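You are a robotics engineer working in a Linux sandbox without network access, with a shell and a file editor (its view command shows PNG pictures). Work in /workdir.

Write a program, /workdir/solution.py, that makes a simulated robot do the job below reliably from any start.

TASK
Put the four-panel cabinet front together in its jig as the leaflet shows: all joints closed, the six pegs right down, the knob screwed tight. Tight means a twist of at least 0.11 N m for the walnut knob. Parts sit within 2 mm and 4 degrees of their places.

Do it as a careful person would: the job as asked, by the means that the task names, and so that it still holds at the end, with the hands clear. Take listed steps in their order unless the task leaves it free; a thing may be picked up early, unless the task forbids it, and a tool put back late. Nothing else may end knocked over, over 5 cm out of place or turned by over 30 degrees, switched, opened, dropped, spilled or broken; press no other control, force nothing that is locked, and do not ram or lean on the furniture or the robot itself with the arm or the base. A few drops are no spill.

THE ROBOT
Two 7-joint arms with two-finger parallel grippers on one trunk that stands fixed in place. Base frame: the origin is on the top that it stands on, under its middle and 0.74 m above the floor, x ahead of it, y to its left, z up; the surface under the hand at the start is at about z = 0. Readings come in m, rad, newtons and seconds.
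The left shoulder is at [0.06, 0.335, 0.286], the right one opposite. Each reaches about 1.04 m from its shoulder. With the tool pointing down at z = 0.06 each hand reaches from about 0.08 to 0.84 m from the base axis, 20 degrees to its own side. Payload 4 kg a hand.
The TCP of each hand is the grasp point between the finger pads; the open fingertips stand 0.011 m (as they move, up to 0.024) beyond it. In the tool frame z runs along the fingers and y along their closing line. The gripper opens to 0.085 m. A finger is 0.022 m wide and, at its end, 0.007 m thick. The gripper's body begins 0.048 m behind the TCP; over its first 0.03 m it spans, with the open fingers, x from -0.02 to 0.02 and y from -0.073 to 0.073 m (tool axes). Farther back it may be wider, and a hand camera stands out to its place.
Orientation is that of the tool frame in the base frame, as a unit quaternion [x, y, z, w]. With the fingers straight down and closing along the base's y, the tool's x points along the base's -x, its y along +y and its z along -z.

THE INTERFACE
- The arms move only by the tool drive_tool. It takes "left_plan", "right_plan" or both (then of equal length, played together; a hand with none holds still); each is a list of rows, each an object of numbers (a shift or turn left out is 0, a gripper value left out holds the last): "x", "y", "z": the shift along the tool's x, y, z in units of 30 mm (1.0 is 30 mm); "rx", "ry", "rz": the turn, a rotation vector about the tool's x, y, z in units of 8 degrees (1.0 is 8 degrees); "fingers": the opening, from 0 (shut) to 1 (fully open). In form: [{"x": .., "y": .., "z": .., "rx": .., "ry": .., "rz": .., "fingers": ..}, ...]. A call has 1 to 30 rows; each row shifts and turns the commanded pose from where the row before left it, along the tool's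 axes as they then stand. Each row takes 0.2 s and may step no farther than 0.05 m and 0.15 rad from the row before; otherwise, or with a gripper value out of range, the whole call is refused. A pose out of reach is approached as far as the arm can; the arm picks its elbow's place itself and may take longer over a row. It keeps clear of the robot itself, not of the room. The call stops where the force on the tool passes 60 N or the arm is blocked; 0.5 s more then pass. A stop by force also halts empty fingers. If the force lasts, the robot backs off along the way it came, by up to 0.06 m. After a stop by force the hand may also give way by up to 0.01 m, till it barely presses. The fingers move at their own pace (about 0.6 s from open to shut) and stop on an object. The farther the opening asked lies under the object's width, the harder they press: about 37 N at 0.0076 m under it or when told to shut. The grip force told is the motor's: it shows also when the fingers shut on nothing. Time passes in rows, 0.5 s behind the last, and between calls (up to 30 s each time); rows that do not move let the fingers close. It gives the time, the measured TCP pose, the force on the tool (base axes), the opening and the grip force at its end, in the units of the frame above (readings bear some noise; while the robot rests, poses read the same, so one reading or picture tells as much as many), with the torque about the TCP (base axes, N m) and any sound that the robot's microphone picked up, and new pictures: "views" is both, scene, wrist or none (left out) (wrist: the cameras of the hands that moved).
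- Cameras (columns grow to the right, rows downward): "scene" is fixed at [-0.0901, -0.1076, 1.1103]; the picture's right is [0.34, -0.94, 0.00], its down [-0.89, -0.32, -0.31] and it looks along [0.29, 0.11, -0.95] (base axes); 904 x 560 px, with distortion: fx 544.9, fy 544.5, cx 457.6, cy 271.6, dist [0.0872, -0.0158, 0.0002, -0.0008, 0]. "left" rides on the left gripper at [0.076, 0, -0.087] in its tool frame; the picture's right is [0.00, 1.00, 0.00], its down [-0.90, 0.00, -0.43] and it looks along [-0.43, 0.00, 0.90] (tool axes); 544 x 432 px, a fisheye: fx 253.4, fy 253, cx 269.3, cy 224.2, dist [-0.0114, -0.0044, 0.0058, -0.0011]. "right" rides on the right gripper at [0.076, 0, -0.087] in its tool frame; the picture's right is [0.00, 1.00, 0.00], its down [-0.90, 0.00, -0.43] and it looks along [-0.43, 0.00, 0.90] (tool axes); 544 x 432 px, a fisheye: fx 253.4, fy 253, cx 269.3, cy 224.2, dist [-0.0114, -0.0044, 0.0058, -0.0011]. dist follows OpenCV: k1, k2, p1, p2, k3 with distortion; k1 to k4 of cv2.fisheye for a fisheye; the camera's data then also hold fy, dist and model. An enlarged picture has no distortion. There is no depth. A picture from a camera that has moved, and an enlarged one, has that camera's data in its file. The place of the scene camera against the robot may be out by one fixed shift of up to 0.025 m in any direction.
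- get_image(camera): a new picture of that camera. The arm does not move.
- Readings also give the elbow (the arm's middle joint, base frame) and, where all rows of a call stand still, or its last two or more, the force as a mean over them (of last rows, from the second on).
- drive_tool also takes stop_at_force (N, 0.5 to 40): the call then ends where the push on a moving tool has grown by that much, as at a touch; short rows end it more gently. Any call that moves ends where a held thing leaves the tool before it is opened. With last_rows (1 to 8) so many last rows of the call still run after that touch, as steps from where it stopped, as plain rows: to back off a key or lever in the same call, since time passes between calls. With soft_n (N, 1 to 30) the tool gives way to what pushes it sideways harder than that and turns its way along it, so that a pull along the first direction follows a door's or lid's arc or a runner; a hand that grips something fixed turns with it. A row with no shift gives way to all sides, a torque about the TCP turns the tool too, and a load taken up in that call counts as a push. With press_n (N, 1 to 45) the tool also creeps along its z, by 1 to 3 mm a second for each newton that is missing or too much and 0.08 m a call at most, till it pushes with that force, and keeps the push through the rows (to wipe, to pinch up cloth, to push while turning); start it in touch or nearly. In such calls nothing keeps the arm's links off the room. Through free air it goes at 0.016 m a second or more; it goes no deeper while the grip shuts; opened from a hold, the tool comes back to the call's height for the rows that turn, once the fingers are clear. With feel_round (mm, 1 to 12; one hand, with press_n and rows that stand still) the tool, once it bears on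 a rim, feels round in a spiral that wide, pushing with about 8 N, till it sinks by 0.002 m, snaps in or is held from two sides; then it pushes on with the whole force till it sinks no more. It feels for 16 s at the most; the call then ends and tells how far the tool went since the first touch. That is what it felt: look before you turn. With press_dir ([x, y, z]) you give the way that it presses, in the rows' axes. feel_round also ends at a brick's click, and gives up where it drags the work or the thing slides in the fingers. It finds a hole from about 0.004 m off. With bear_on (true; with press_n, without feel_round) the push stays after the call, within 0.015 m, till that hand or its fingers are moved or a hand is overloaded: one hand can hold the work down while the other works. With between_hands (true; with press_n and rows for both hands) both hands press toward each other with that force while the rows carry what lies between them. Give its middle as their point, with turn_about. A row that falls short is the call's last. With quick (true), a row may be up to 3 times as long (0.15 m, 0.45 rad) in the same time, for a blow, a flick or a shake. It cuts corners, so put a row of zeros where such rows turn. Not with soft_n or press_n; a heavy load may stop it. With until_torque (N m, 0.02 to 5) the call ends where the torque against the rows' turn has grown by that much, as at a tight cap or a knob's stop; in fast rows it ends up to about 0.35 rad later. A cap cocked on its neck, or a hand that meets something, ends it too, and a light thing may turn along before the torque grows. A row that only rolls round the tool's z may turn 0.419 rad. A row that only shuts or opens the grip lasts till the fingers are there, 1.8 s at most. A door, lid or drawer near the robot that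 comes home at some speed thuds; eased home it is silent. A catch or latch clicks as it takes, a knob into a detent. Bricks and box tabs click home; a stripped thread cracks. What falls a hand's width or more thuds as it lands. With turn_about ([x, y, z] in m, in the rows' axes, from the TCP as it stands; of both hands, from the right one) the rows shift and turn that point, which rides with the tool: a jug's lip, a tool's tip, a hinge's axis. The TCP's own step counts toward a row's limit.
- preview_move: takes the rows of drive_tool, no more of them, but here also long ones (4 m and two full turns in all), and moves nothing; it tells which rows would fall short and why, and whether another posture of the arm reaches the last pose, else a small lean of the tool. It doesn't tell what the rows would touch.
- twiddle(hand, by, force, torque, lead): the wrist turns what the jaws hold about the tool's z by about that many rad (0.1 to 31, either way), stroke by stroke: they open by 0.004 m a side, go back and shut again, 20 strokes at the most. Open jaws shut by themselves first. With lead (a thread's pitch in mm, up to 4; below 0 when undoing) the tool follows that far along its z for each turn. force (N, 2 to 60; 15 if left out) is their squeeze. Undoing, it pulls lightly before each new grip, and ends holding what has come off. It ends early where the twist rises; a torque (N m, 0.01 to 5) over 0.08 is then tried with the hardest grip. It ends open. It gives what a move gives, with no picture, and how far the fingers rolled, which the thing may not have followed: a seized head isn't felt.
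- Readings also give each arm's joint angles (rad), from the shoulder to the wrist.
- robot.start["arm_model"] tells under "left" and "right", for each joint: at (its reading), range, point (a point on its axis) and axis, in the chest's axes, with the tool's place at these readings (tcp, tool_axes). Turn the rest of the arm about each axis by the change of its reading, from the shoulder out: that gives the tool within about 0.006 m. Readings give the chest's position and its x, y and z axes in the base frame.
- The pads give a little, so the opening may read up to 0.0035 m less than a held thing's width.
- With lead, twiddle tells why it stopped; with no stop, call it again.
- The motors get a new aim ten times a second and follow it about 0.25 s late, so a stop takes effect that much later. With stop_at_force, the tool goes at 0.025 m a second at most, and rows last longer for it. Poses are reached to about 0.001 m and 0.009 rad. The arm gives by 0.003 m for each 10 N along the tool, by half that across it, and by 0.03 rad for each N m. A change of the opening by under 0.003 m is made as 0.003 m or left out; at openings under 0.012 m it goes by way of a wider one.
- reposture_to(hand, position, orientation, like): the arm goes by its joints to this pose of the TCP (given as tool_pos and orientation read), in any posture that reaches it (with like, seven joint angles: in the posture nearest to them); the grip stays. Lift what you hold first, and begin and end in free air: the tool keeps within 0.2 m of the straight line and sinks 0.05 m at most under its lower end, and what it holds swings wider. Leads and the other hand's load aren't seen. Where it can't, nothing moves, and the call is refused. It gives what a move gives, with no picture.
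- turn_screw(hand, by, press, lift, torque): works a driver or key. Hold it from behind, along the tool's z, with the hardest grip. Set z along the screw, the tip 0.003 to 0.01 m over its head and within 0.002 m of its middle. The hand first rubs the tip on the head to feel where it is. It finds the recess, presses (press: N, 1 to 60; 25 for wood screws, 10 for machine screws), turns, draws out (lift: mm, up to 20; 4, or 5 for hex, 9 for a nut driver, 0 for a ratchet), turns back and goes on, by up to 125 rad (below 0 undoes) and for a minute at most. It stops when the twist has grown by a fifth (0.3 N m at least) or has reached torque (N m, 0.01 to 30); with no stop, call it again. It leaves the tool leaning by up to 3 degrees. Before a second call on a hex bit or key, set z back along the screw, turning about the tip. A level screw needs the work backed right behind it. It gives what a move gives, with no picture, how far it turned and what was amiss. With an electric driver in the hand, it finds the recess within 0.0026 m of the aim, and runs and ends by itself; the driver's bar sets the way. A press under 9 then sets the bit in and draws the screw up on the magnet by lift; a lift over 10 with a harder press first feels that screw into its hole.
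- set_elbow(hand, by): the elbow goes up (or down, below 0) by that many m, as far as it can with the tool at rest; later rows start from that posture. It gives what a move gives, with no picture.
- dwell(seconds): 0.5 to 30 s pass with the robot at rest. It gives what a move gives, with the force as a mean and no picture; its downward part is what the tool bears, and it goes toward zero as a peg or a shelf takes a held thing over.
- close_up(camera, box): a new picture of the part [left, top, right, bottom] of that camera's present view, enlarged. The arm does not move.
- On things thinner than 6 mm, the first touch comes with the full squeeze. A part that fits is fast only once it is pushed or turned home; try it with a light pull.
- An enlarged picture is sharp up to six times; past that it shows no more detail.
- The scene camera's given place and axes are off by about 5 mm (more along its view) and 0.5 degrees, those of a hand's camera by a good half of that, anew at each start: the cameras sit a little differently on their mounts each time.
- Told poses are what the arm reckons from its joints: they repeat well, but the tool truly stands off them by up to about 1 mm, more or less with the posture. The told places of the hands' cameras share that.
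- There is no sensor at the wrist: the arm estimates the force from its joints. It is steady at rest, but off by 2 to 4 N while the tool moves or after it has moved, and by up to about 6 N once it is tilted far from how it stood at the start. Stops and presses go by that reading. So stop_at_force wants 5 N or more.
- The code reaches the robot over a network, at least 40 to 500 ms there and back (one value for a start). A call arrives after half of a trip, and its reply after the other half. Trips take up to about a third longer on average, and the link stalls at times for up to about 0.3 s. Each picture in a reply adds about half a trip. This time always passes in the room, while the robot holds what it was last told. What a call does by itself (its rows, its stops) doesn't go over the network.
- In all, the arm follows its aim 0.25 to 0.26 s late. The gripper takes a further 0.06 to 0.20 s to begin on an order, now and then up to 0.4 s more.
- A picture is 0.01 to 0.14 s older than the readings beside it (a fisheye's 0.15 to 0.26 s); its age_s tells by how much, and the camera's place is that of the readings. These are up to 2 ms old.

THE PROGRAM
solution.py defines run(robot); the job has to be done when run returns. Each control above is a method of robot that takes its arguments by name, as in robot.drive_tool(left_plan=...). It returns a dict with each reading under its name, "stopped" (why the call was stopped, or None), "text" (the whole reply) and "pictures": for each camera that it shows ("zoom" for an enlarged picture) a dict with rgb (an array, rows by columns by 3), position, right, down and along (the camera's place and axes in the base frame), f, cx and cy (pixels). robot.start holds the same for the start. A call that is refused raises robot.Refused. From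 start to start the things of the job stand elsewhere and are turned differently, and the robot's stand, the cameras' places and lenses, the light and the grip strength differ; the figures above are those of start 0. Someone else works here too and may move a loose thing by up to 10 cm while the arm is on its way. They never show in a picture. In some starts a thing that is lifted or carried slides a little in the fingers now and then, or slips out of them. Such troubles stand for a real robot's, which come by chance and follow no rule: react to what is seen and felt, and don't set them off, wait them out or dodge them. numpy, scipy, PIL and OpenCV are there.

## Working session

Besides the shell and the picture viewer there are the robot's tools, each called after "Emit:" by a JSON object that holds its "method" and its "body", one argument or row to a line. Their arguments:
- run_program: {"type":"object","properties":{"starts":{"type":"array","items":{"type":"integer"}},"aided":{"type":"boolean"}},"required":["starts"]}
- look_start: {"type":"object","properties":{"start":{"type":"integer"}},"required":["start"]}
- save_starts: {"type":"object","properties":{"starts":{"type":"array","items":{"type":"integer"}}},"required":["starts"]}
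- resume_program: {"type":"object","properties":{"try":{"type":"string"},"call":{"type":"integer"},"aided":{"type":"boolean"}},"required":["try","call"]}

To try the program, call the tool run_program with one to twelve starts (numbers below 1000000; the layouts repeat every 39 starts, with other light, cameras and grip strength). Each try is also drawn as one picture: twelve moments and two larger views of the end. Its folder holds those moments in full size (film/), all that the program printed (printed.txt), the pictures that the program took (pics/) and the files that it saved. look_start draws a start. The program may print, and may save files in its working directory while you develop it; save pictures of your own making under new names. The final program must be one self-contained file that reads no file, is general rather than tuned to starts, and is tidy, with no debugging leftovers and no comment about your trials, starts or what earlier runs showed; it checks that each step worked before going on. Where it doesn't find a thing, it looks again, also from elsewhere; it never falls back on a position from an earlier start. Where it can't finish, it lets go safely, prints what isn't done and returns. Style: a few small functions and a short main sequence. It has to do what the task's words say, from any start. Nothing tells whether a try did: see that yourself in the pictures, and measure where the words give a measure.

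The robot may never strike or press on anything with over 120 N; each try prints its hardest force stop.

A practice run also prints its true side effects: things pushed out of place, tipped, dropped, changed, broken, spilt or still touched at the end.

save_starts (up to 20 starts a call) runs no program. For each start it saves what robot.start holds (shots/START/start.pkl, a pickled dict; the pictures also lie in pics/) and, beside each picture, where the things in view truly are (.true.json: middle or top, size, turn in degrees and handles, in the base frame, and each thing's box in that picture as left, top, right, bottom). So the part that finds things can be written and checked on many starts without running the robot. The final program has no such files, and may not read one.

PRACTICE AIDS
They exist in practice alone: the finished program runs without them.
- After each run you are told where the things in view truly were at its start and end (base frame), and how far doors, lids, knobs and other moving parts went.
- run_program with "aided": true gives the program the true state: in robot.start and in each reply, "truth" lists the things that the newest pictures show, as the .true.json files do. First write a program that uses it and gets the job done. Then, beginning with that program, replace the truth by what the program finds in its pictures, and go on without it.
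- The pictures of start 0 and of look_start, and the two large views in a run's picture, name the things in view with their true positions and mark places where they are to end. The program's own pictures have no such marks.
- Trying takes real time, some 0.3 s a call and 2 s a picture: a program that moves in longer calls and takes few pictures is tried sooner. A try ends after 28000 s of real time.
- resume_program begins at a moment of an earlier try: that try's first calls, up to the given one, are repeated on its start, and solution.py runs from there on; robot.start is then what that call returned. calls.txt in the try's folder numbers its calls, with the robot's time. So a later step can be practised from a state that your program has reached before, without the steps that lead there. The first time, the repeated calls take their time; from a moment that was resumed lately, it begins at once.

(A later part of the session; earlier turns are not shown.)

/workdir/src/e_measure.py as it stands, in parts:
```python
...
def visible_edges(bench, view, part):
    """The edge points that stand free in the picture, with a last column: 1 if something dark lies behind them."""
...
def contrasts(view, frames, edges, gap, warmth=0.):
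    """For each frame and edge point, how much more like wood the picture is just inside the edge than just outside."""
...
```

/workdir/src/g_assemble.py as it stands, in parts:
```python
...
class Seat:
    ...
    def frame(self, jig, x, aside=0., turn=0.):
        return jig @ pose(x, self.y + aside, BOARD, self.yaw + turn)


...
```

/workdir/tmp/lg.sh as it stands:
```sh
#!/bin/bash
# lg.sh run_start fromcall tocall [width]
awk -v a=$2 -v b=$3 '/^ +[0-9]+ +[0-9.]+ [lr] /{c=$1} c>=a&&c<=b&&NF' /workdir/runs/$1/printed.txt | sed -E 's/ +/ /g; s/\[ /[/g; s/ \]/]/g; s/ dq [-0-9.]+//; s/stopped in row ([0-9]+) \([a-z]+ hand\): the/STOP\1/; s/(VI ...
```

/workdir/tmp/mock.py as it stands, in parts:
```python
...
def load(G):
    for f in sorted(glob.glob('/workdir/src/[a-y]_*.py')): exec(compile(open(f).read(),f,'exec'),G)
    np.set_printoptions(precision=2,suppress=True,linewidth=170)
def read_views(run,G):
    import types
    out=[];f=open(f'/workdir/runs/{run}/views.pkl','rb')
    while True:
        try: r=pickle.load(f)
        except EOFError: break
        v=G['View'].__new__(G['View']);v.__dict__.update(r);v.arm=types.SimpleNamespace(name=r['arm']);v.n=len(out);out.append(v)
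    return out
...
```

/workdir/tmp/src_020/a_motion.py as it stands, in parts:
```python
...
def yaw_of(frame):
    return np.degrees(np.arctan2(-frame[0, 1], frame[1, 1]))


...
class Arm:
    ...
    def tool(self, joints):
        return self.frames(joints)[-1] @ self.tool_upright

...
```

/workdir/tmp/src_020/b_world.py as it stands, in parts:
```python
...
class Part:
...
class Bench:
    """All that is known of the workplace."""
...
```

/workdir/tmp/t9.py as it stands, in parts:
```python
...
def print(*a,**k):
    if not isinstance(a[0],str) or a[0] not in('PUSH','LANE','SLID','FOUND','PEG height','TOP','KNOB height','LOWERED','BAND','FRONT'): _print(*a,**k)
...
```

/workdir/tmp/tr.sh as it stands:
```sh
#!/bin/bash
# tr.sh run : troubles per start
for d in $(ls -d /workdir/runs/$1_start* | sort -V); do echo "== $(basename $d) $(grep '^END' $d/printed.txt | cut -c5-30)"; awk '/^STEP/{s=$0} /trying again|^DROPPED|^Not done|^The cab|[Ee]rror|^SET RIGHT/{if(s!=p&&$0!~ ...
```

Emit:
{"method": "run_program", "body": {
  "starts": [312,317,321,337,339,340,342,344,345,347,349,350],
  "aided": true
}}

```text
start 312: the program ran to its end; ended at 1092 s after 468 calls; force stops 0; side effects: none; picture: runs/025_start312/film.png
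truly, at the start (base frame, m): plain stile middle [0.487, 0.14, 0.01], turned -94.0 degrees; knob stile middle [0.589, 0.383, 0.014], turned -107.0 degrees; end rail middle [0.263, 0.485, 0.01], turned -107.0 degrees; double-grooved rail middle [0.178, 0.229, 0.01], turned 155.0 degrees; end rail middle [0.392, 0.544, 0.01], turned 0.0 degrees; muntin bar middle [0.409, -0.178, 0.01], turned -93.0 degrees; raised panel middle [0.346, -0.189, 0.01], turned -95.0 degrees; raised panel middle [0.178, -0.073, 0.01], turned -84.0 degrees; muntin bar middle [0.126, -0.21, 0.01], turned -138.0 degrees; raised panel middle [0.337, -0.306, 0.01], turned -103.0 degrees; raised panel middle [0.238, -0.32, 0.01], turned -124.0 degrees; draw peg middle [0.468, -0.176, 0.029], turned -93.0 degrees; draw peg middle [0.467, -0.21, 0.029], turned -93.0 degrees; draw peg middle [0.465, -0.245, 0.029], turned -93.0 degrees; draw peg middle [0.463, -0.28, 0.029], turned -93.0 degrees; draw peg middle [0.461, -0.315, 0.029], turned -93.0 degrees
truly, at the end (base frame, m): plain stile middle [0.422, 0.052, 0.022], turned -90.0 degrees; knob stile middle [0.285, 0.051, 0.026], turned 90.0 degrees; end rail middle [0.353, -0.062, 0.022], turned 90.0 degrees; double-grooved rail middle [0.354, 0.052, 0.022], turned 90.0 degrees; end rail middle [0.354, 0.166, 0.022], turned -90.0 degrees; muntin bar middle [0.353, 0.109, 0.022], turned -91.0 degrees; raised panel middle [0.384, -0.005, 0.022], turned -90.0 degrees; raised panel middle [0.385, 0.109, 0.022], turned -91.0 degrees; muntin bar middle [0.353, -0.005, 0.022], turned 90.0 degrees; raised panel middle [0.321, 0.108, 0.022], turned -90.0 degrees; raised panel middle [0.321, -0.005, 0.022], turned -90.0 degrees; draw peg middle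 [0.417, -0.062, 0.035], turned -79.0 degrees; draw peg middle [0.416, 0.052, 0.035], turned -56.0 degrees; draw peg middle [0.417, 0.166, 0.035], turned -57.0 degrees; draw peg middle [0.291, 0.166, 0.035], turned -34.0 degrees; draw peg middle [0.291, 0.051, 0.035], turned -33.0 degrees

start 317: the program ran to its end; ended at 1206 s after 463 calls; force stops 0; side effects: none; picture: runs/025_start317/film.png
truly, at the start (base frame, m): plain stile middle [0.34, 0.223, 0.01], turned -1.0 degrees; knob stile middle [0.391, 0.281, 0.014], turned -2.0 degrees; end rail middle [0.305, 0.363, 0.01], turned -88.0 degrees; double-grooved rail middle [0.408, 0.445, 0.01], turned -89.0 degrees; end rail middle [0.163, 0.408, 0.01], turned 170.0 degrees; muntin bar middle [0.583, -0.471, 0.01], turned -163.0 degrees; raised panel middle [0.346, -0.252, 0.01], turned -83.0 degrees; raised panel middle [0.146, -0.143, 0.01], turned -67.0 degrees; muntin bar middle [0.459, -0.467, 0.01], turned -148.0 degrees; raised panel middle [0.327, -0.366, 0.01], turned -89.0 degrees; raised panel middle [0.22, -0.4, 0.01], turned -127.0 degrees; draw peg middle [0.467, -0.204, 0.029], turned -96.0 degrees; draw peg middle [0.463, -0.239, 0.029], turned -96.0 degrees; draw peg middle [0.459, -0.273, 0.029], turned -96.0 degrees; draw peg middle [0.456, -0.308, 0.029], turned -96.0 degrees; draw peg middle [0.452, -0.343, 0.029], turned -96.0 degrees
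truly, at the end (base frame, m): plain stile middle [0.422, 0.002, 0.022], turned -90.0 degrees; knob stile middle [0.285, 0.002, 0.026], turned 90.0 degrees; end rail middle [0.354, 0.116, 0.022], turned -90.0 degrees; double-grooved rail middle [0.353, 0.002, 0.022], turned -90.0 degrees; end rail middle [0.353, -0.112, 0.022], turned 90.0 degrees; muntin bar middle [0.353, -0.054, 0.022], turned -90.0 degrees; raised panel middle [0.384, -0.055, 0.022], turned -90.0 degrees; raised panel middle [0.321, 0.059, 0.022], turned -90.0 degrees; muntin bar middle [0.353, 0.059, 0.022], turned -90.0 degrees; raised panel middle [0.384, 0.059, 0.022], turned 90.0 degrees; raised panel middle [0.321, -0.054, 0.022], turned -90.0 degrees; draw peg middle [0.416, -0.112, 0.035], turned -79.0 degrees; draw peg middle [0.416, 0.002, 0.035], turned -101.0 degrees; draw peg middle [0.416, 0.116, 0.035], turned -34.0 degrees; draw peg middle [0.291, 0.116, 0.035], turned -34.0 degrees; draw peg middle [0.29, 0.002, 0.035], turned -25.0 degrees

start 321: the program ran to its end; ended at 634 s after 325 calls; force stops 0; side effects: none; picture: runs/025_start321/film.png
truly, at the start (base frame, m): plain stile middle [0.36, 0.103, 0.01], turned 1.0 degrees; knob stile middle [0.358, 0.172, 0.014], turned 2.0 degrees; end rail middle [0.117, 0.207, 0.01], turned -122.0 degrees; double-grooved rail middle [0.483, 0.262, 0.01], turned -99.0 degrees; end rail middle [0.274, 0.357, 0.01], turned 86.0 degrees; muntin bar middle [0.405, -0.324, 0.01], turned -98.0 degrees; raised panel middle [0.341, -0.349, 0.01], turned -88.0 degrees; raised panel middle [0.117, -0.223, 0.01], turned -102.0 degrees; muntin bar middle [0.616, -0.403, 0.01], turned -106.0 degrees; raised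 panel middle [0.327, -0.468, 0.01], turned -83.0 degrees; raised panel middle [0.218, -0.473, 0.01], turned -90.0 degrees; draw peg middle [0.47, -0.312, 0.029], turned -91.0 degrees; draw peg middle [0.469, -0.347, 0.029], turned -91.0 degrees; draw peg middle [0.469, -0.382, 0.029], turned -91.0 degrees; draw peg middle [0.468, -0.417, 0.029], turned -91.0 degrees; draw peg middle [0.467, -0.452, 0.029], turned -91.0 degrees
truly, at the end (base frame, m): plain stile middle [0.422, -0.098, 0.022], turned -90.0 degrees; knob stile middle [0.358, 0.172, 0.014], turned 2.0 degrees; end rail middle [0.117, 0.207, 0.01], turned -122.0 degrees; double-grooved rail middle [0.353, -0.098, 0.022], turned -90.0 degrees; end rail middle [0.152, -0.056, 0.01], turned -180.0 degrees; muntin bar middle [0.405, -0.324, 0.01], turned -98.0 degrees; raised panel middle [0.341, -0.349, 0.01], turned -88.0 degrees; raised panel middle [0.117, -0.223, 0.01], turned -102.0 degrees; muntin bar middle [0.616, -0.403, 0.01], turned -106.0 degrees; raised panel middle [0.327, -0.468, 0.01], turned -83.0 degrees; raised panel middle [0.218, -0.473, 0.01], turned -90.0 degrees; draw peg middle [0.47, -0.312, 0.029], turned -91.0 degrees; draw peg middle [0.469, -0.347, 0.029], turned -91.0 degrees; draw peg middle [0.469, -0.382, 0.029], turned -91.0 degrees; draw peg middle [0.468, -0.417, 0.029], turned -91.0 degrees; draw peg middle [0.467, -0.452, 0.029], turned -91.0 degrees

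start 337: the program ran to its end; ended at 1070 s after 455 calls; force stops 0; side effects: none; picture: runs/025_start337/film.png
truly, at the start (base frame, m): plain stile middle [0.373, 0.212, 0.01], turned 0.0 degrees; knob stile middle [0.373, 0.277, 0.014], turned 0.0 degrees; end rail middle [0.179, 0.247, 0.01], turned -7.0 degrees; double-grooved rail middle [0.589, 0.384, 0.01], turned 56.0 degrees; end rail middle [0.368, 0.424, 0.01], turned 21.0 degrees; muntin bar middle [0.405, -0.326, 0.01], turned 89.0 degrees; raised panel middle [0.339, -0.222, 0.01], turned -93.0 degrees; raised panel middle [0.152, -0.184, 0.01], turned -109.0 degrees; muntin bar middle [0.552, -0.263, 0.01], turned 74.0 degrees; raised panel middle [0.345, -0.363, 0.01], turned -92.0 degrees; raised panel middle [0.249, -0.368, 0.01], turned -87.0 degrees; draw peg middle [0.474, -0.189, 0.029], turned -90.0 degrees; draw peg middle [0.474, -0.224, 0.029], turned -90.0 degrees; draw peg middle [0.474, -0.259, 0.029], turned -90.0 degrees; draw peg middle [0.473, -0.294, 0.029], turned -90.0 degrees; draw peg middle [0.473, -0.329, 0.029], turned -90.0 degrees
truly, at the end (base frame, m): plain stile middle [0.422, 0.002, 0.022], turned -90.0 degrees; knob stile middle [0.285, 0.002, 0.026], turned 90.0 degrees; end rail middle [0.353, -0.112, 0.022], turned 90.0 degrees; double-grooved rail middle [0.353, 0.002, 0.022], turned 90.0 degrees; end rail middle [0.354, 0.116, 0.022], turned -90.0 degrees; muntin bar middle [0.353, 0.058, 0.022], turned -90.0 degrees; raised panel middle [0.385, 0.059, 0.022], turned -90.0 degrees; raised panel middle [0.321, 0.058, 0.022], turned -90.0 degrees; muntin bar middle [0.353, -0.055, 0.022], turned 90.0 degrees; raised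 panel middle [0.384, -0.055, 0.022], turned 90.0 degrees; raised panel middle [0.321, -0.056, 0.022], turned -90.0 degrees; draw peg middle [0.416, -0.112, 0.035], turned -101.0 degrees; draw peg middle [0.416, 0.002, 0.035], turned -59.0 degrees; draw peg middle [0.416, 0.116, 0.035], turned -34.0 degrees; draw peg middle [0.291, 0.116, 0.035], turned -34.0 degrees; draw peg middle [0.291, 0.002, 0.035], turned -33.0 degrees

start 339: the program ran to its end; ended at 1074 s after 491 calls; force stops 0; side effects: none; picture: runs/025_start339/film.png
truly, at the start (base frame, m): plain stile middle [0.365, 0.203, 0.01], turned -3.0 degrees; knob stile middle [0.525, 0.289, 0.014], turned 176.0 degrees; end rail middle [0.117, 0.235, 0.01], turned 77.0 degrees; double-grooved rail middle [0.376, 0.349, 0.01], turned 89.0 degrees; end rail middle [0.421, 0.446, 0.01], turned 122.0 degrees; muntin bar middle [0.454, -0.48, 0.01], turned 103.0 degrees; raised panel middle [0.343, -0.232, 0.01], turned -98.0 degrees; raised panel middle [0.24, -0.23, 0.01], turned -89.0 degrees; muntin bar middle [0.593, -0.363, 0.01], turned 95.0 degrees; raised panel middle [0.329, -0.359, 0.01], turned -81.0 degrees; raised panel middle [0.213, -0.39, 0.01], turned -127.0 degrees; draw peg middle [0.438, -0.202, 0.029], turned -94.0 degrees; draw peg middle [0.435, -0.237, 0.029], turned -94.0 degrees; draw peg middle [0.433, -0.272, 0.029], turned -94.0 degrees; draw peg middle [0.43, -0.307, 0.029], turned -94.0 degrees; draw peg middle [0.428, -0.342, 0.029], turned -94.0 degrees
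truly, at the end (base frame, m): plain stile middle [0.422, 0.002, 0.022], turned -90.0 degrees; knob stile middle [0.285, 0.002, 0.026], turned 90.0 degrees; end rail middle [0.353, -0.112, 0.022], turned 90.0 degrees; double-grooved rail middle [0.354, 0.002, 0.022], turned 90.0 degrees; end rail middle [0.354, 0.116, 0.022], turned -90.0 degrees; muntin bar middle [0.353, 0.059, 0.022], turned -90.0 degrees; raised panel middle [0.384, 0.059, 0.022], turned -90.0 degrees; raised panel middle [0.321, 0.059, 0.022], turned -90.0 degrees; muntin bar middle [0.353, -0.054, 0.022], turned -90.0 degrees; raised panel middle [0.384, -0.054, 0.022], turned 90.0 degrees; raised panel middle [0.321, -0.054, 0.022], turned -90.0 degrees; draw peg middle [0.416, -0.112, 0.035], turned -101.0 degrees; draw peg middle [0.416, 0.002, 0.035], turned -100.0 degrees; draw peg middle [0.417, 0.115, 0.035], turned -37.0 degrees; draw peg middle [0.291, 0.116, 0.035], turned -33.0 degrees; draw peg middle [0.291, 0.002, 0.035], turned -34.0 degrees

start 340: the program ran to its end; ended at 1088 s after 485 calls; force stops 0; side effects: none; picture: runs/025_start340/film.png
truly, at the start (base frame, m): plain stile middle [0.176, 0.184, 0.01], turned -158.0 degrees; knob stile middle [0.409, 0.286, 0.014], turned -2.0 degrees; end rail middle [0.524, 0.473, 0.01], turned -139.0 degrees; double-grooved rail middle [0.384, 0.349, 0.01], turned -86.0 degrees; end rail middle [0.178, 0.393, 0.01], turned -178.0 degrees; muntin bar middle [0.591, -0.312, 0.01], turned 71.0 degrees; raised panel middle [0.354, -0.248, 0.01], turned -67.0 degrees; raised panel middle [0.155, -0.164, 0.01], turned -68.0 degrees; muntin bar middle [0.307, -0.512, 0.01], turned -88.0 degrees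; raised panel middle [0.36, -0.366, 0.01], turned -88.0 degrees; raised panel middle [0.217, -0.362, 0.01], turned -83.0 degrees; draw peg middle [0.461, -0.199, 0.029], turned -83.0 degrees; draw peg middle [0.465, -0.233, 0.029], turned -83.0 degrees; draw peg middle [0.469, -0.268, 0.029], turned -83.0 degrees; draw peg middle [0.473, -0.303, 0.029], turned -83.0 degrees; draw peg middle [0.477, -0.338, 0.029], turned -83.0 degrees
truly, at the end (base frame, m): plain stile middle [0.422, 0.002, 0.022], turned -90.0 degrees; knob stile middle [0.285, 0.002, 0.026], turned 90.0 degrees; end rail middle [0.354, 0.116, 0.022], turned -90.0 degrees; double-grooved rail middle [0.354, 0.002, 0.022], turned -90.0 degrees; end rail middle [0.353, -0.112, 0.022], turned 90.0 degrees; muntin bar middle [0.353, -0.055, 0.022], turned 90.0 degrees; raised panel middle [0.384, -0.055, 0.022], turned 90.0 degrees; raised panel middle [0.321, 0.059, 0.022], turned -90.0 degrees; muntin bar middle [0.353, 0.059, 0.022], turned -90.0 degrees; raised panel middle [0.384, 0.059, 0.022], turned 90.0 degrees; raised panel middle [0.321, -0.055, 0.022], turned -90.0 degrees; draw peg middle [0.417, -0.112, 0.035], turned -57.0 degrees; draw peg middle [0.416, 0.002, 0.035], turned -56.0 degrees; draw peg middle [0.416, 0.116, 0.035], turned -34.0 degrees; draw peg middle [0.291, 0.116, 0.035], turned -34.0 degrees; draw peg middle [0.291, 0.002, 0.035], turned -33.0 degrees

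start 342: the program ran to its end; ended at 1287 s after 500 calls; force stops 0; side effects: none; picture: runs/025_start342/film.png
truly, at the start (base frame, m): plain stile middle [0.415, 0.198, 0.01], turned 1.0 degrees; knob stile middle [0.35, 0.273, 0.014], turned 2.0 degrees; end rail middle [0.27, 0.348, 0.01], turned 76.0 degrees; double-grooved rail middle [0.652, 0.344, 0.01], turned -158.0 degrees; end rail middle [0.269, 0.503, 0.01], turned 151.0 degrees; muntin bar middle [0.214, -0.479, 0.01], turned 160.0 degrees; raised panel middle [0.345, -0.238, 0.01], turned -101.0 degrees; raised panel middle [0.256, -0.237, 0.01], turned -95.0 degrees; muntin bar middle [0.138, -0.101, 0.01], turned -24.0 degrees; raised panel middle [0.335, -0.372, 0.01], turned -91.0 degrees; raised panel middle [0.162, -0.37, 0.01], turned -97.0 degrees; draw peg middle [0.461, -0.242, 0.029], turned -101.0 degrees; draw peg middle [0.455, -0.276, 0.029], turned -101.0 degrees; draw peg middle [0.448, -0.31, 0.029], turned -101.0 degrees; draw peg middle [0.441, -0.345, 0.029], turned -101.0 degrees; draw peg middle [0.434, -0.379, 0.029], turned -101.0 degrees
truly, at the end (base frame, m): plain stile middle [0.422, 0.002, 0.022], turned -90.0 degrees; knob stile middle [0.285, 0.001, 0.026], turned 90.0 degrees; end rail middle [0.353, -0.112, 0.022], turned 90.0 degrees; double-grooved rail middle [0.353, 0.002, 0.022], turned -90.0 degrees; end rail middle [0.354, 0.115, 0.022], turned -90.0 degrees; muntin bar middle [0.353, 0.059, 0.022], turned -90.0 degrees; raised panel middle [0.384, 0.059, 0.022], turned -90.0 degrees; raised panel middle [0.321, 0.058, 0.022], turned -90.0 degrees; muntin bar middle [0.353, -0.055, 0.022], turned -90.0 degrees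; raised panel middle [0.384, -0.055, 0.022], turned 90.0 degrees; raised panel middle [0.321, -0.055, 0.022], turned -90.0 degrees; draw peg middle [0.417, -0.112, 0.035], turned -102.0 degrees; draw peg middle [0.417, 0.002, 0.035], turned -85.0 degrees; draw peg middle [0.417, 0.115, 0.035], turned -34.0 degrees; draw peg middle [0.291, 0.115, 0.035], turned -34.0 degrees; draw peg middle [0.29, 0.001, 0.035], turned -34.0 degrees

start 344: the program ran to its end; ended at 1216 s after 487 calls; force stops 0; side effects: none; picture: runs/025_start344/film.png
truly, at the start (base frame, m): plain stile middle [0.373, 0.162, 0.01], turned 0.0 degrees; knob stile middle [0.244, 0.391, 0.014], turned -53.0 degrees; end rail middle [0.171, 0.179, 0.01], turned 6.0 degrees; double-grooved rail middle [0.578, 0.268, 0.01], turned -8.0 degrees; end rail middle [0.429, 0.392, 0.01], turned 124.0 degrees; muntin bar middle [0.593, -0.406, 0.01], turned 89.0 degrees; raised panel middle [0.323, -0.288, 0.01], turned -90.0 degrees; raised panel middle [0.179, -0.175, 0.01], turned -88.0 degrees; muntin bar middle [0.161, -0.452, 0.01], turned 11.0 degrees; raised panel middle [0.376, -0.402, 0.01], turned -81.0 degrees; raised panel middle [0.179, -0.317, 0.01], turned -68.0 degrees; draw peg middle [0.461, -0.264, 0.029], turned -90.0 degrees; draw peg middle [0.46, -0.299, 0.029], turned -90.0 degrees; draw peg middle [0.46, -0.334, 0.029], turned -90.0 degrees; draw peg middle [0.46, -0.369, 0.029], turned -90.0 degrees; draw peg middle [0.46, -0.404, 0.029], turned -90.0 degrees
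truly, at the end (base frame, m): plain stile middle [0.422, -0.048, 0.022], turned -90.0 degrees; knob stile middle [0.285, -0.049, 0.026], turned 90.0 degrees; end rail middle [0.353, -0.162, 0.022], turned 90.0 degrees; double-grooved rail middle [0.353, -0.048, 0.022], turned -90.0 degrees; end rail middle [0.353, 0.066, 0.022], turned -90.0 degrees; muntin bar middle [0.353, 0.009, 0.022], turned -90.0 degrees; raised panel middle [0.384, -0.105, 0.022], turned -90.0 degrees; raised panel middle [0.321, 0.008, 0.022], turned -90.0 degrees; muntin bar middle [0.353, -0.105, 0.022], turned 90.0 degrees; raised panel middle [0.384, 0.009, 0.022], turned 90.0 degrees; raised panel middle [0.321, -0.105, 0.022], turned 90.0 degrees; draw peg middle [0.417, -0.162, 0.035], turned -55.0 degrees; draw peg middle [0.416, -0.048, 0.035], turned -56.0 degrees; draw peg middle [0.416, 0.066, 0.035], turned -56.0 degrees; draw peg middle [0.29, 0.066, 0.035], turned -34.0 degrees; draw peg middle [0.29, -0.048, 0.035], turned -32.0 degrees

start 345: the program ran to its end; ended at 1247 s after 457 calls; force stops 0; side effects: none; picture: runs/025_start345/film.png
truly, at the start (base frame, m): plain stile middle [0.385, 0.193, 0.01], turned -11.0 degrees; knob stile middle [0.445, 0.274, 0.014], turned -177.0 degrees; end rail middle [0.211, 0.476, 0.01], turned -147.0 degrees; double-grooved rail middle [0.469, 0.397, 0.01], turned -94.0 degrees; end rail middle [0.339, 0.461, 0.01], turned -9.0 degrees; muntin bar middle [0.221, -0.502, 0.01], turned -18.0 degrees; raised panel middle [0.348, -0.228, 0.01], turned -96.0 degrees; raised panel middle [0.147, -0.215, 0.01], turned -68.0 degrees; muntin bar middle [0.453, -0.517, 0.01], turned -132.0 degrees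; raised panel middle [0.373, -0.37, 0.01], turned -89.0 degrees; raised panel middle [0.261, -0.327, 0.01], turned -73.0 degrees; draw peg middle [0.454, -0.235, 0.029], turned -88.0 degrees; draw peg middle [0.456, -0.27, 0.029], turned -88.0 degrees; draw peg middle [0.457, -0.305, 0.029], turned -88.0 degrees; draw peg middle [0.458, -0.34, 0.029], turned -88.0 degrees; draw peg middle [0.46, -0.375, 0.029], turned -88.0 degrees
truly, at the end (base frame, m): plain stile middle [0.422, 0.002, 0.022], turned -90.0 degrees; knob stile middle [0.285, 0.002, 0.026], turned 90.0 degrees; end rail middle [0.353, -0.112, 0.022], turned 90.0 degrees; double-grooved rail middle [0.353, 0.002, 0.022], turned -90.0 degrees; end rail middle [0.353, 0.116, 0.022], turned -90.0 degrees; muntin bar middle [0.353, -0.055, 0.022], turned 90.0 degrees; raised panel middle [0.385, 0.059, 0.022], turned -90.0 degrees; raised panel middle [0.321, -0.055, 0.022], turned -90.0 degrees; muntin bar middle [0.353, 0.059, 0.022], turned -90.0 degrees; raised panel middle [0.384, -0.055, 0.022], turned 90.0 degrees; raised panel middle [0.321, 0.058, 0.022], turned -90.0 degrees; draw peg middle [0.416, -0.112, 0.035], turned -56.0 degrees; draw peg middle [0.416, 0.002, 0.035], turned -56.0 degrees; draw peg middle [0.416, 0.116, 0.035], turned -34.0 degrees; draw peg middle [0.29, 0.115, 0.035], turned -37.0 degrees; draw peg middle [0.29, 0.002, 0.035], turned -33.0 degrees

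start 347: the program ran to its end; ended at 1195 s after 496 calls; force stops 0; side effects: none; picture: runs/025_start347/film.png
truly, at the start (base frame, m): plain stile middle [0.158, 0.228, 0.01], turned -171.0 degrees; knob stile middle [0.271, 0.527, 0.014], turned -15.0 degrees; end rail middle [0.288, 0.424, 0.01], turned -84.0 degrees; double-grooved rail middle [0.414, 0.308, 0.01], turned 74.0 degrees; end rail middle [0.245, 0.309, 0.01], turned 94.0 degrees; muntin bar middle [0.449, -0.248, 0.01], turned -65.0 degrees; raised panel middle [0.328, -0.179, 0.01], turned -85.0 degrees; raised panel middle [0.171, -0.169, 0.01], turned -113.0 degrees; muntin bar middle [0.465, -0.414, 0.01], turned 42.0 degrees; raised panel middle [0.329, -0.297, 0.01], turned -95.0 degrees; raised panel middle [0.178, -0.303, 0.01], turned -93.0 degrees; draw peg middle [0.525, -0.155, 0.029], turned -89.0 degrees; draw peg middle [0.526, -0.19, 0.029], turned -89.0 degrees; draw peg middle [0.526, -0.225, 0.029], turned -89.0 degrees; draw peg middle [0.527, -0.26, 0.029], turned -89.0 degrees; draw peg middle [0.527, -0.295, 0.029], turned -89.0 degrees
truly, at the end (base frame, m): plain stile middle [0.422, 0.051, 0.022], turned -90.0 degrees; knob stile middle [0.285, 0.051, 0.026], turned 90.0 degrees; end rail middle [0.354, 0.165, 0.022], turned -90.0 degrees; double-grooved rail middle [0.354, 0.051, 0.022], turned 90.0 degrees; end rail middle [0.353, -0.063, 0.022], turned 90.0 degrees; muntin bar middle [0.353, -0.005, 0.022], turned 90.0 degrees; raised panel middle [0.384, -0.005, 0.022], turned -90.0 degrees; raised panel middle [0.384, 0.109, 0.022], turned -90.0 degrees; muntin bar middle [0.353, 0.109, 0.022], turned 90.0 degrees; raised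 panel middle [0.321, 0.109, 0.022], turned -90.0 degrees; raised panel middle [0.321, -0.005, 0.022], turned -90.0 degrees; draw peg middle [0.416, -0.063, 0.035], turned -58.0 degrees; draw peg middle [0.417, 0.051, 0.035], turned -55.0 degrees; draw peg middle [0.417, 0.165, 0.035], turned -33.0 degrees; draw peg middle [0.291, 0.165, 0.035], turned -35.0 degrees; draw peg middle [0.291, 0.051, 0.035], turned -32.0 degrees

start 349: the program ran to its end; ended at 1061 s after 473 calls; force stops 0; side effects: none; picture: runs/025_start349/film.png
truly, at the start (base frame, m): plain stile middle [0.137, 0.197, 0.01], turned 11.0 degrees; knob stile middle [0.362, 0.28, 0.014], turned -4.0 degrees; end rail middle [0.225, 0.355, 0.01], turned -84.0 degrees; double-grooved rail middle [0.461, 0.41, 0.01], turned -172.0 degrees; end rail middle [0.293, 0.471, 0.01], turned 131.0 degrees; muntin bar middle [0.514, -0.481, 0.01], turned 116.0 degrees; raised panel middle [0.346, -0.235, 0.01], turned -105.0 degrees; raised panel middle [0.153, -0.176, 0.01], turned -78.0 degrees; muntin bar middle [0.546, -0.376, 0.01], turned -178.0 degrees; raised panel middle [0.345, -0.353, 0.01], turned -98.0 degrees; raised panel middle [0.157, -0.321, 0.01], turned -101.0 degrees; draw peg middle [0.448, -0.217, 0.029], turned -93.0 degrees; draw peg middle [0.446, -0.252, 0.029], turned -93.0 degrees; draw peg middle [0.444, -0.287, 0.029], turned -93.0 degrees; draw peg middle [0.443, -0.322, 0.029], turned -93.0 degrees; draw peg middle [0.441, -0.357, 0.029], turned -93.0 degrees
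truly, at the end (base frame, m): plain stile middle [0.422, 0.001, 0.022], turned -90.0 degrees; knob stile middle [0.285, 0.001, 0.026], turned 90.0 degrees; end rail middle [0.353, -0.113, 0.022], turned 90.0 degrees; double-grooved rail middle [0.354, 0.002, 0.022], turned 90.0 degrees; end rail middle [0.354, 0.116, 0.022], turned -90.0 degrees; muntin bar middle [0.353, -0.055, 0.022], turned -90.0 degrees; raised panel middle [0.384, 0.059, 0.022], turned -90.0 degrees; raised panel middle [0.321, 0.059, 0.022], turned -90.0 degrees; muntin bar middle [0.353, 0.059, 0.022], turned -90.0 degrees; raised panel middle [0.384, -0.055, 0.022], turned -90.0 degrees; raised panel middle [0.321, -0.055, 0.022], turned -90.0 degrees; draw peg middle [0.417, 0.001, 0.035], turned -56.0 degrees; draw peg middle [0.417, 0.115, 0.035], turned -34.0 degrees; draw peg middle [0.291, 0.115, 0.035], turned -34.0 degrees; draw peg middle [0.291, 0.001, 0.035], turned -33.0 degrees; draw peg middle [0.291, -0.113, 0.035], turned -55.0 degrees

start 350: the program ran to its end; ended at 1175 s after 468 calls; force stops 0; side effects: none; picture: runs/025_start350/film.png
truly, at the start (base frame, m): plain stile middle [0.284, 0.209, 0.01], turned -5.0 degrees; knob stile middle [0.373, 0.277, 0.014], turned 0.0 degrees; end rail middle [0.479, 0.426, 0.01], turned -103.0 degrees; double-grooved rail middle [0.432, 0.357, 0.01], turned 90.0 degrees; end rail middle [0.264, 0.39, 0.01], turned -21.0 degrees; muntin bar middle [0.096, -0.149, 0.01], turned 113.0 degrees; raised panel middle [0.332, -0.233, 0.01], turned -90.0 degrees; raised panel middle [0.229, -0.251, 0.01], turned -90.0 degrees; muntin bar middle [0.483, -0.411, 0.01], turned -108.0 degrees; raised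 panel middle [0.33, -0.368, 0.01], turned -90.0 degrees; raised panel middle [0.208, -0.388, 0.01], turned -113.0 degrees; draw peg middle [0.42, -0.198, 0.029], turned -94.0 degrees; draw peg middle [0.418, -0.233, 0.029], turned -94.0 degrees; draw peg middle [0.415, -0.268, 0.029], turned -94.0 degrees; draw peg middle [0.413, -0.303, 0.029], turned -94.0 degrees; draw peg middle [0.411, -0.338, 0.029], turned -94.0 degrees
truly, at the end (base frame, m): plain stile middle [0.422, 0.002, 0.022], turned -90.0 degrees; knob stile middle [0.285, 0.002, 0.026], turned 90.0 degrees; end rail middle [0.354, 0.116, 0.022], turned -90.0 degrees; double-grooved rail middle [0.354, 0.002, 0.022], turned 90.0 degrees; end rail middle [0.353, -0.112, 0.022], turned 90.0 degrees; muntin bar middle [0.353, -0.055, 0.022], turned 90.0 degrees; raised panel middle [0.384, 0.059, 0.022], turned -90.0 degrees; raised panel middle [0.321, 0.059, 0.022], turned -90.0 degrees; muntin bar middle [0.353, 0.059, 0.022], turned -90.0 degrees; raised panel middle [0.384, -0.055, 0.022], turned 90.0 degrees; raised panel middle [0.321, -0.055, 0.022], turned -90.0 degrees; draw peg middle [0.416, -0.112, 0.035], turned -100.0 degrees; draw peg middle [0.416, 0.002, 0.035], turned -78.0 degrees; draw peg middle [0.417, 0.116, 0.035], turned -34.0 degrees; draw peg middle [0.291, 0.116, 0.035], turned -34.0 degrees; draw peg middle [0.291, 0.002, 0.035], turned 11.0 degrees
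```

```bash
cd /workdir; tmp/tr.sh 025
```

```text
== 025_start312 clock 1092.1 calls 468 cpu
 [install call 49 clock 97.3 plain stile 0]
    the plain stile or something else was in the way of the fingers
    The cabinet front is together.
== 025_start317 clock 1205.3 calls 463 cpu
 [install call 196 clock 450.9 muntin 57]
    the muntin was not between the fingers
    The cabinet front is together.
== 025_start321 clock 634.2 calls 325 cpu 
 [install call 108 clock 214.5 end rail 114]
    the end rail slipped out of the fingers
    SET RIGHT rail
    the rail is not where it was seen
    SET RIGHT rail
    the rail is not where it was seen
    SET RIGHT rail
    the rail is not where it was seen
    SET RIGHT rail
    the rail is not where it was seen
    SET RIGHT rail
    the rail is not where it was seen
    the rail slipped out of the fingers
    the rail is not where it was seen
    SET RIGHT rail
    the rail is not where it was seen
    SET RIGHT rail
    the rail is not where it was seen
    SET RIGHT rail
    the rail is not where it was seen
    SET RIGHT rail
    Not done, because the rail is not where it was seen. Not fitted: knob stile, rail, end rail, muntin, muntin, p
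== 025_start337 clock 1069.4 calls 455 cpu
    The cabinet front is together.
== 025_start339 clock 1073.5 calls 491 cpu
 [install call 87 clock 155.7 middle rail 0]
    the middle rail slipped out of the fingers
 [drive_peg call 416 clock 776.0]
    the peg slipped out of the fingers
    The cabinet front is together.
== 025_start340 clock 1087.5 calls 485 cpu
 [install call 49 clock 88.8 plain stile 0]
    the plain stile or something else was in the way of the fingers
 [install call 143 clock 274.0 end rail -114]
    the end rail slipped out of the fingers
    The cabinet front is together.
== 025_start342 clock 1286.3 calls 500 cpu
 [install call 127 clock 298.0 end rail -114]
    the end rail was not between the fingers
 [install call 285 clock 651.8 panel -57]
    the panel had to be drawn clear
    The cabinet front is together.
== 025_start344 clock 1215.0 calls 487 cpu
 [install call 88 clock 193.2 middle rail 0]
    the middle rail slipped out of the fingers
 [install call 210 clock 465.5 muntin 57]
    the muntin slipped out of the fingers
 [install call 296 clock 641.9 panel -57]
    the panel had to be drawn clear
    The cabinet front is together.
== 025_start345 clock 1245.6 calls 457 cpu
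    The cabinet front is together.
== 025_start347 clock 1194.7 calls 496 cpu
 [install call 296 clock 615.0 knob stile 0]
x2    the knob stile slipped out of the fingers
    The cabinet front is together.
== 025_start349 clock 1060.9 calls 473 cpu
 [install call 302 clock 591.1 knob stile 0]
    the knob stile slipped out of the fingers
    The cabinet front is together.
== 025_start350 clock 1173.9 calls 468 cpu
 [install call 201 clock 448.7 muntin 57]
    the muntin was not between the fingers
    The cabinet front is together.
```

```bash
cd /workdir; tmp/lg.sh 025_start321 116 165 190 | grep -v "move \| go \|come_down\|let_go" | head -60
```

```text
 VIEW 37 look_at
 VIEW 38 look_at
 MEASURE v38 rail False moved [0. 0.] 0.0 jig [-25.61 467.05] 35.9 | end rail off [1. 1.] 1.0 z [0.0, 0.032] tilt 90
 MEASURE v38 fallen rail True moved [-1.2 -0.89] -1.2 jig [-26.82 466.15] 34.7 | end rail off [-0.2 0.11] 89.8 z [0.0, 0.032] tilt 90
 VIEW 39 check_place
 MEASURE v39 fallen rail True moved [0.27 -0.91] 0.0 jig [-26.55 465.24] 34.7 | end rail off [0.06 -0.8] 89.8 z [0.0, 0.032] tilt 90
 124 241.9 l fingers 0.0 err [-0.73 -0.42 0.14] w 20.1 F [-0.5 -2. 0.7] 
 129 254.8 r fingers 54.0 err [-0.37 0.29 -0.43] w 54.0 F [0.9 -0.8 1.1] 
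 130 258.6 r feel take_over n16 to [231.8 -13.9 128.9] err [-1.51 0.31 0.09] [-4. 2. -0.] w 54.0 F [0.6 0.9 1.4] 
 131 260.4 r fingers 0.0 err [-1.11 -0.19 -0.11] w 32.1 F [-1.4 -0.4 2.2] 
 132 262.8 l withdraw hand_over n 7 to [302.3 81.7 194.6] err [-0.01 0.9 0.3] [2. -4. 1.] w 30.0 F [-1.2 -2.8 -0.7] 
 134 269.2 r REPOSTURE [0.19 0.63 -0.24 2.26 -1.1 0.83 -2.36] -> [0.37 0.36 0. 2.19 -0.99 1.11 -2.61] got [0.37 0.36 0. 2.2 -0.99 1.11 -2.62] 
 135 273.5 r REPOSTURE [0.37 0.36 0. 2.2 -0.99 1.11 -2.62] -> [1.71 0.43 0.5 1.78 -0.05 1.39 -2.76] got [1.72 0.43 0.52 1.78 -0.06 1.39 -2.75] 
 136 275.1 r REPOSTURE [1.72 0.43 0.52 1.78 -0.06 1.39 -2.75] -> [1.7 0.59 0.5 1.9 -0.14 1.14 -2.7] got [1.68 0.59 0.48 1.9 -0.13 1.13 -2.71] 
 139 279.1 r feel set_down n 5 to [151.4 -76.5 29.7] err [0.04 0.17 1.22] [-4. -0. 6.] w 32.1 F [0. 0.1 5.6] 
SET RIGHT rail
 VIEW 40 look_at
 VIEW 41 look_at
 MEASURE v41 rail True moved [0.86 -1.44] -1.9 jig [-160.49 42.84] 90.0 | end rail off [-0.14 -0.44] -179.9 z [0.0, 0.02] tilt 0
 VIEW 42 look_at
 MEASURE v42 rail False moved [0. 0.] 0.0 jig [-160.49 42.84] 90.0 | end rail off [-0.14 -0.44] -179.9 z [0.0, 0.02] tilt 0
the rail is not where it was seen; trying again
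 VIEW 43 look_at
 VIEW 44 look_at
 MEASURE v44 rail True moved [-2.47 1.53] -1.7 jig [-160.82 42.81] 90.2 | end rail off [-0.47 -0.47] -179.7 z [0.0, 0.02] tilt 0
 VIEW 45 set_right
 VIEW 46 check_place
 MEASURE v46 rail True moved [1. -1.54] -1.7 jig [-160.35 42.74] 90.2 | end rail off [0. -0.54] -179.7 z [0.0, 0.02] tilt 0
 156 316.5 r fingers 0.0 err [-0. -0.46 0.6] w 32.1 F [1.5 1.2 2.2] 
 159 321.3 r feel set_down n 5 to [151.4 -58.3 27.2] err [-0.06 0.58 0.7] [0. -0. 6.] w 32.1 F [1. -0.5 1.4] 
SET RIGHT rail
 VIEW 47 look_at
 VIEW 48 look_at
 MEASURE v48 rail True moved [1.3 0.06] -2.1 jig [-160.06 41.34] 89.8 | end rail off [0.3 -0.94] 179.9 z [0.0, 0.02] tilt 0
 VIEW 49 look_at
 MEASURE v49 rail False moved [0. 0.] 0.0 jig [-160.06 41.34] 89.8 | end rail off [0.3 -0.94] 179.9 z [0.0, 0.02] tilt 0
the rail is not where it was seen; trying again
```

```bash
cd /workdir; cat tmp/vw.py; python3 tmp/vw.py tmp/a.jpg 025_start321:41,42,49; python3 - <<'E'
import sys;sys.path.insert(0,'tmp');from mock import *
load(globals())
V=read_views('025_start321',globals());v=V[42]
b=Bench(None,[],Part('jig',v.jig),v.leaflet,[Part(k,f,n,fitted=fit) for k,n,f,fit in v.parts]);v.arm.tint=v.tint
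p=[p for p in b.parts if p.kind=='rail' and not p.name][0]
print(v.camera[:3,3],p.frame[:3,3],v.tool[:3,3],yaw_of(v.tool))
e=visible_edges(b,v,p);c=contrasts(v,p.frame[None],e,1.2)[0];print(len(e),np.c_[e,c].round(1))
E
```

```text
"""vw.py out run:n run:n ... : montage of views"""
import sys;sys.path.insert(0,'tmp');from mock import *
load(globals())
ims=[];C={}
for a in sys.argv[2:]:
    r,ns=a.split(':')
    V=C.setdefault(r,None) or read_views(r,globals());C[r]=V
    for n in ns.split(','):
        v=V[int(n)];im=v.picture['rgb'][...,::-1];h,w=im.shape[:2];s=min(600/w,450/h)
        im=cv2.resize(im,None,fx=s,fy=s,interpolation=cv2.INTER_AREA);o=np.zeros((450,600,3),np.uint8);o[:im.shape[0],:im.shape[1]]=im
        cv2.putText(o,f'{r} v{v.n} {v.tag[:40]}',(4,14),0,.45,(0,255,255),1);ims.append(o)
c=2 if len(ims)<=4 else 3
while len(ims)%c: ims.append(ims[0]*0)
cv2.imwrite(sys.argv[1],np.vstack([np.hstack(ims[i:i+c]) for i in range(0,len(ims),c)]))
[-16.61 116.6  184.73] [150.86 -55.44   0.  ] [ 46.4 152.4 103. ] 29.907158081828847
97 [[-51.  -16.   20.    0.   -1.    0.    0. ]
 [-48.1 -16.   20.    0.   -1.    0.    0. ]
 [-45.2 -16.   20.    0.   -1.    0.    0. ]
 [-42.3 -16.   20.    0.   -1.    0.    0. ]
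 [-39.3 -16.   20.    0.   -1.    0.    0. ]
 [-36.4 -16.   20.    0.   -1.    0.    0. ]
 [-33.5 -16.   20.    0.   -1.    0.    0. ]
 [-30.6 -16.   20.    0.   -1.    0.    0. ]
 [-27.7 -16.   20.    0.   -1.    0.    0. ]
 [-24.8 -16.   20.    0.   -1.    0.    0. ]
 [-21.9 -16.   20.    0.   -1.    0.    0. ]
 [-18.9 -16.   20.    0.   -1.    0.   -5.6]
 [-16.  -16.   20.    0.   -1.    0.   13.4]
 [-13.1 -16.   20.    0.   -1.    0.   15.2]
 [-10.2 -16.   20.    0.   -1.    0.   18.5]
 [ -7.3 -16.   20.    0.   -1.    0.   17.6]
 [ -4.4 -16.   20.    0.   -1.    0.   18.2]
 [ -1.5 -16.   20.    0.   -1.    0.   16. ]
 [  1.5 -16.   20.    0.   -1.    0.   17. ]
 [  4.4 -16.   20.    0.   -1.    0.   18.3]
 [  7.3 -16.   20.    0.   -1.    0.   17.6]
 [ 10.2 -16.   20.    0.   -1.    0.   16.8]
 [ 13.1 -16.   20.    0.   -1.    0.   16.1]
 [ 16.  -16.   20.    0.   -1.    0.   16.9]
 [ 18.9 -16.   20.    0.   -1.    0.   17.8]
 [ 21.9 -16.   20.    0.   -1.    0.   16.9]
 [ 24.8 -16.   20.    0.   -1.    0.   15.7]
 [ 27.7 -16.   20.    0.   -1.    0.   15.5]
 [ 30.6 -16.   20.    0.   -1.    0.   16.2]
 [ 33.5 -16.   20.    0.   -1.    0.   16.9]
 [ 36.4 -16.   20.    0.   -1.    0.   18.4]
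 [ 39.3 -16.   20.    0.   -1.    0.   15.9]
 [ 42.3 -16.   20.    0.   -1.    0.   16.8]
 [ 45.2 -16.   20.    0.   -1.    0.   15.7]
 [ 48.1 -16.   20.    0.   -1.    0.   15.1]
 [ 51.  -16.   20.    0.   -1.    0.   15.2]
 [-53.  -14.5  20.   -1.    0.    0.    0. ]
 [-53.  -12.3  20.   -1.    0.    0.    0. ]
 [-53.  -10.   20.   -1.    0.    0.    0. ]
 [-53.   -7.8  20.   -1.    0.    0.    0. ]
 [-53.   -5.6  20.   -1.    0.    0.    0. ]
 [-53.   -3.3  20.   -1.    0.    0.    0. ]
 [ 53.  -14.5  20.    1.    0.    0.   14.1]
 [-71.   -9.   14.    0.   -1.    0.    0. ]
 [-66.9  -9.   14.    0.   -1.    0.    0. ]
 [-62.9  -9.   14.    0.   -1.    0.    0. ]
 [ 58.8  -9.   14.    0.   -1.    0.   18.1]
 [ 62.9  -9.   14.    0.   -1.    0.   17. ]
 [ 66.9  -9.   14.    0.   -1.    0.   18.1]
 [ 71.   -9.   14.    0.   -1.    0.   16.9]
 [-73.   -7.5  14.   -1.    0.    0.    0. ]
 [-73.   -6.3  14.   -1.    0.    0.    0. ]
 [-73.   -5.2  14.   -1.    0.    0.    0. ]
 [-73.   -4.   14.   -1.    0.    0.    0. ]
 [-73.   -2.9  14.   -1.    0.    0.    0. ]
 [-73.   -1.7  14.   -1.    0.    0.    0. ]
 [-73.   -0.6  14.   -1.    0.    0.    0. ]
 [-73.    0.6  14.   -1.    0.    0.    0. ]
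 [-73.    1.7  14.   -1.    0.    0.    0. ]
 [ 73.   -7.5  14.    1.    0.    0.   15.6]
 [ 73.   -6.3  14.    1.    0.    0.   16.1]
 [-67.9   2.3  14.    0.9  -0.5   1.   -0.1]
 [-68.3   1.2  14.    1.   -0.3   1.   -0.3]
 [-68.5   0.   14.    1.   -0.    1.   -0.3]
 [-68.3  -1.2  14.    1.    0.3   1.   -0.4]
 [-67.9  -2.2  14.    0.9   0.5   1.    0. ]
 [-67.2  -3.2  14.    0.7   0.7   1.    0.4]
 [-66.2  -3.9  14.    0.5   0.9   1.    0.8]
 [-65.2  -4.3  14.    0.3   1.    1.   -0.2]
 [-64.   -4.5  14.    0.    1.    1.   -0.2]
 [-62.8  -4.3  14.   -0.3   1.    1.   -0.5]
 [-61.8  -3.9  14.   -0.5   0.9   1.   -0.1]
 [-60.8  -3.2  14.   -0.7   0.7   1.    0.3]
 [ 68.5   0.   14.   -1.   -0.    1.   28.8]
 [ 68.3   1.2  14.   -1.   -0.3   1.   24.9]
 [ 67.9   2.2  14.   -0.9  -0.5   1.   22.7]
 [ 67.2   3.2  14.   -0.7  -0.7   1.   20.2]
 [ 66.2   3.9  14.   -0.5  -0.9   1.   18.8]
 [ 65.2   4.3  14.   -0.3  -1.    1.   20.5]
 [ 64.    4.5  14.   -0.   -1.    1.   22.2]
 [ 62.8   4.3  14.    0.3  -1.    1.   23.9]
 [ 61.8   3.9  14.    0.5  -0.9   1.   26.1]
 [ 60.8   3.2  14.    0.7  -0.7   1.   28.8]
 [ 60.1   2.3  14.    0.9  -0.5   1.   29.6]
 [ 59.7   1.2  14.    1.   -0.3   1.   31.4]
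 [ 59.5   0.   14.    1.   -0.    1.   30.2]
 [ 59.7  -1.2  14.    1.    0.3   1.   27.2]
 [ 60.1  -2.2  14.    0.9   0.5   1.   25.4]
 [ 60.8  -3.2  14.    0.7   0.7   1.   23.2]
 [ 61.8  -3.9  14.    0.5   0.9   1.   22.1]
 [ 62.8  -4.3  14.    0.3   1.    1.   24. ]
 [ 64.   -4.5  14.    0.    1.    1.   25.5]
 [ 65.2  -4.3  14.   -0.3   1.    1.   27.8]
 [ 66.2  -3.9  14.   -0.5   0.9   1.   29.6]
 [ 67.2  -3.2  14.   -0.7   0.7   1.   30.3]
 [ 67.9  -2.3  14.   -0.9   0.5   1.   30.5]
 [ 68.3  -1.2  14.   -1.    0.3   1.   32. ]]
```

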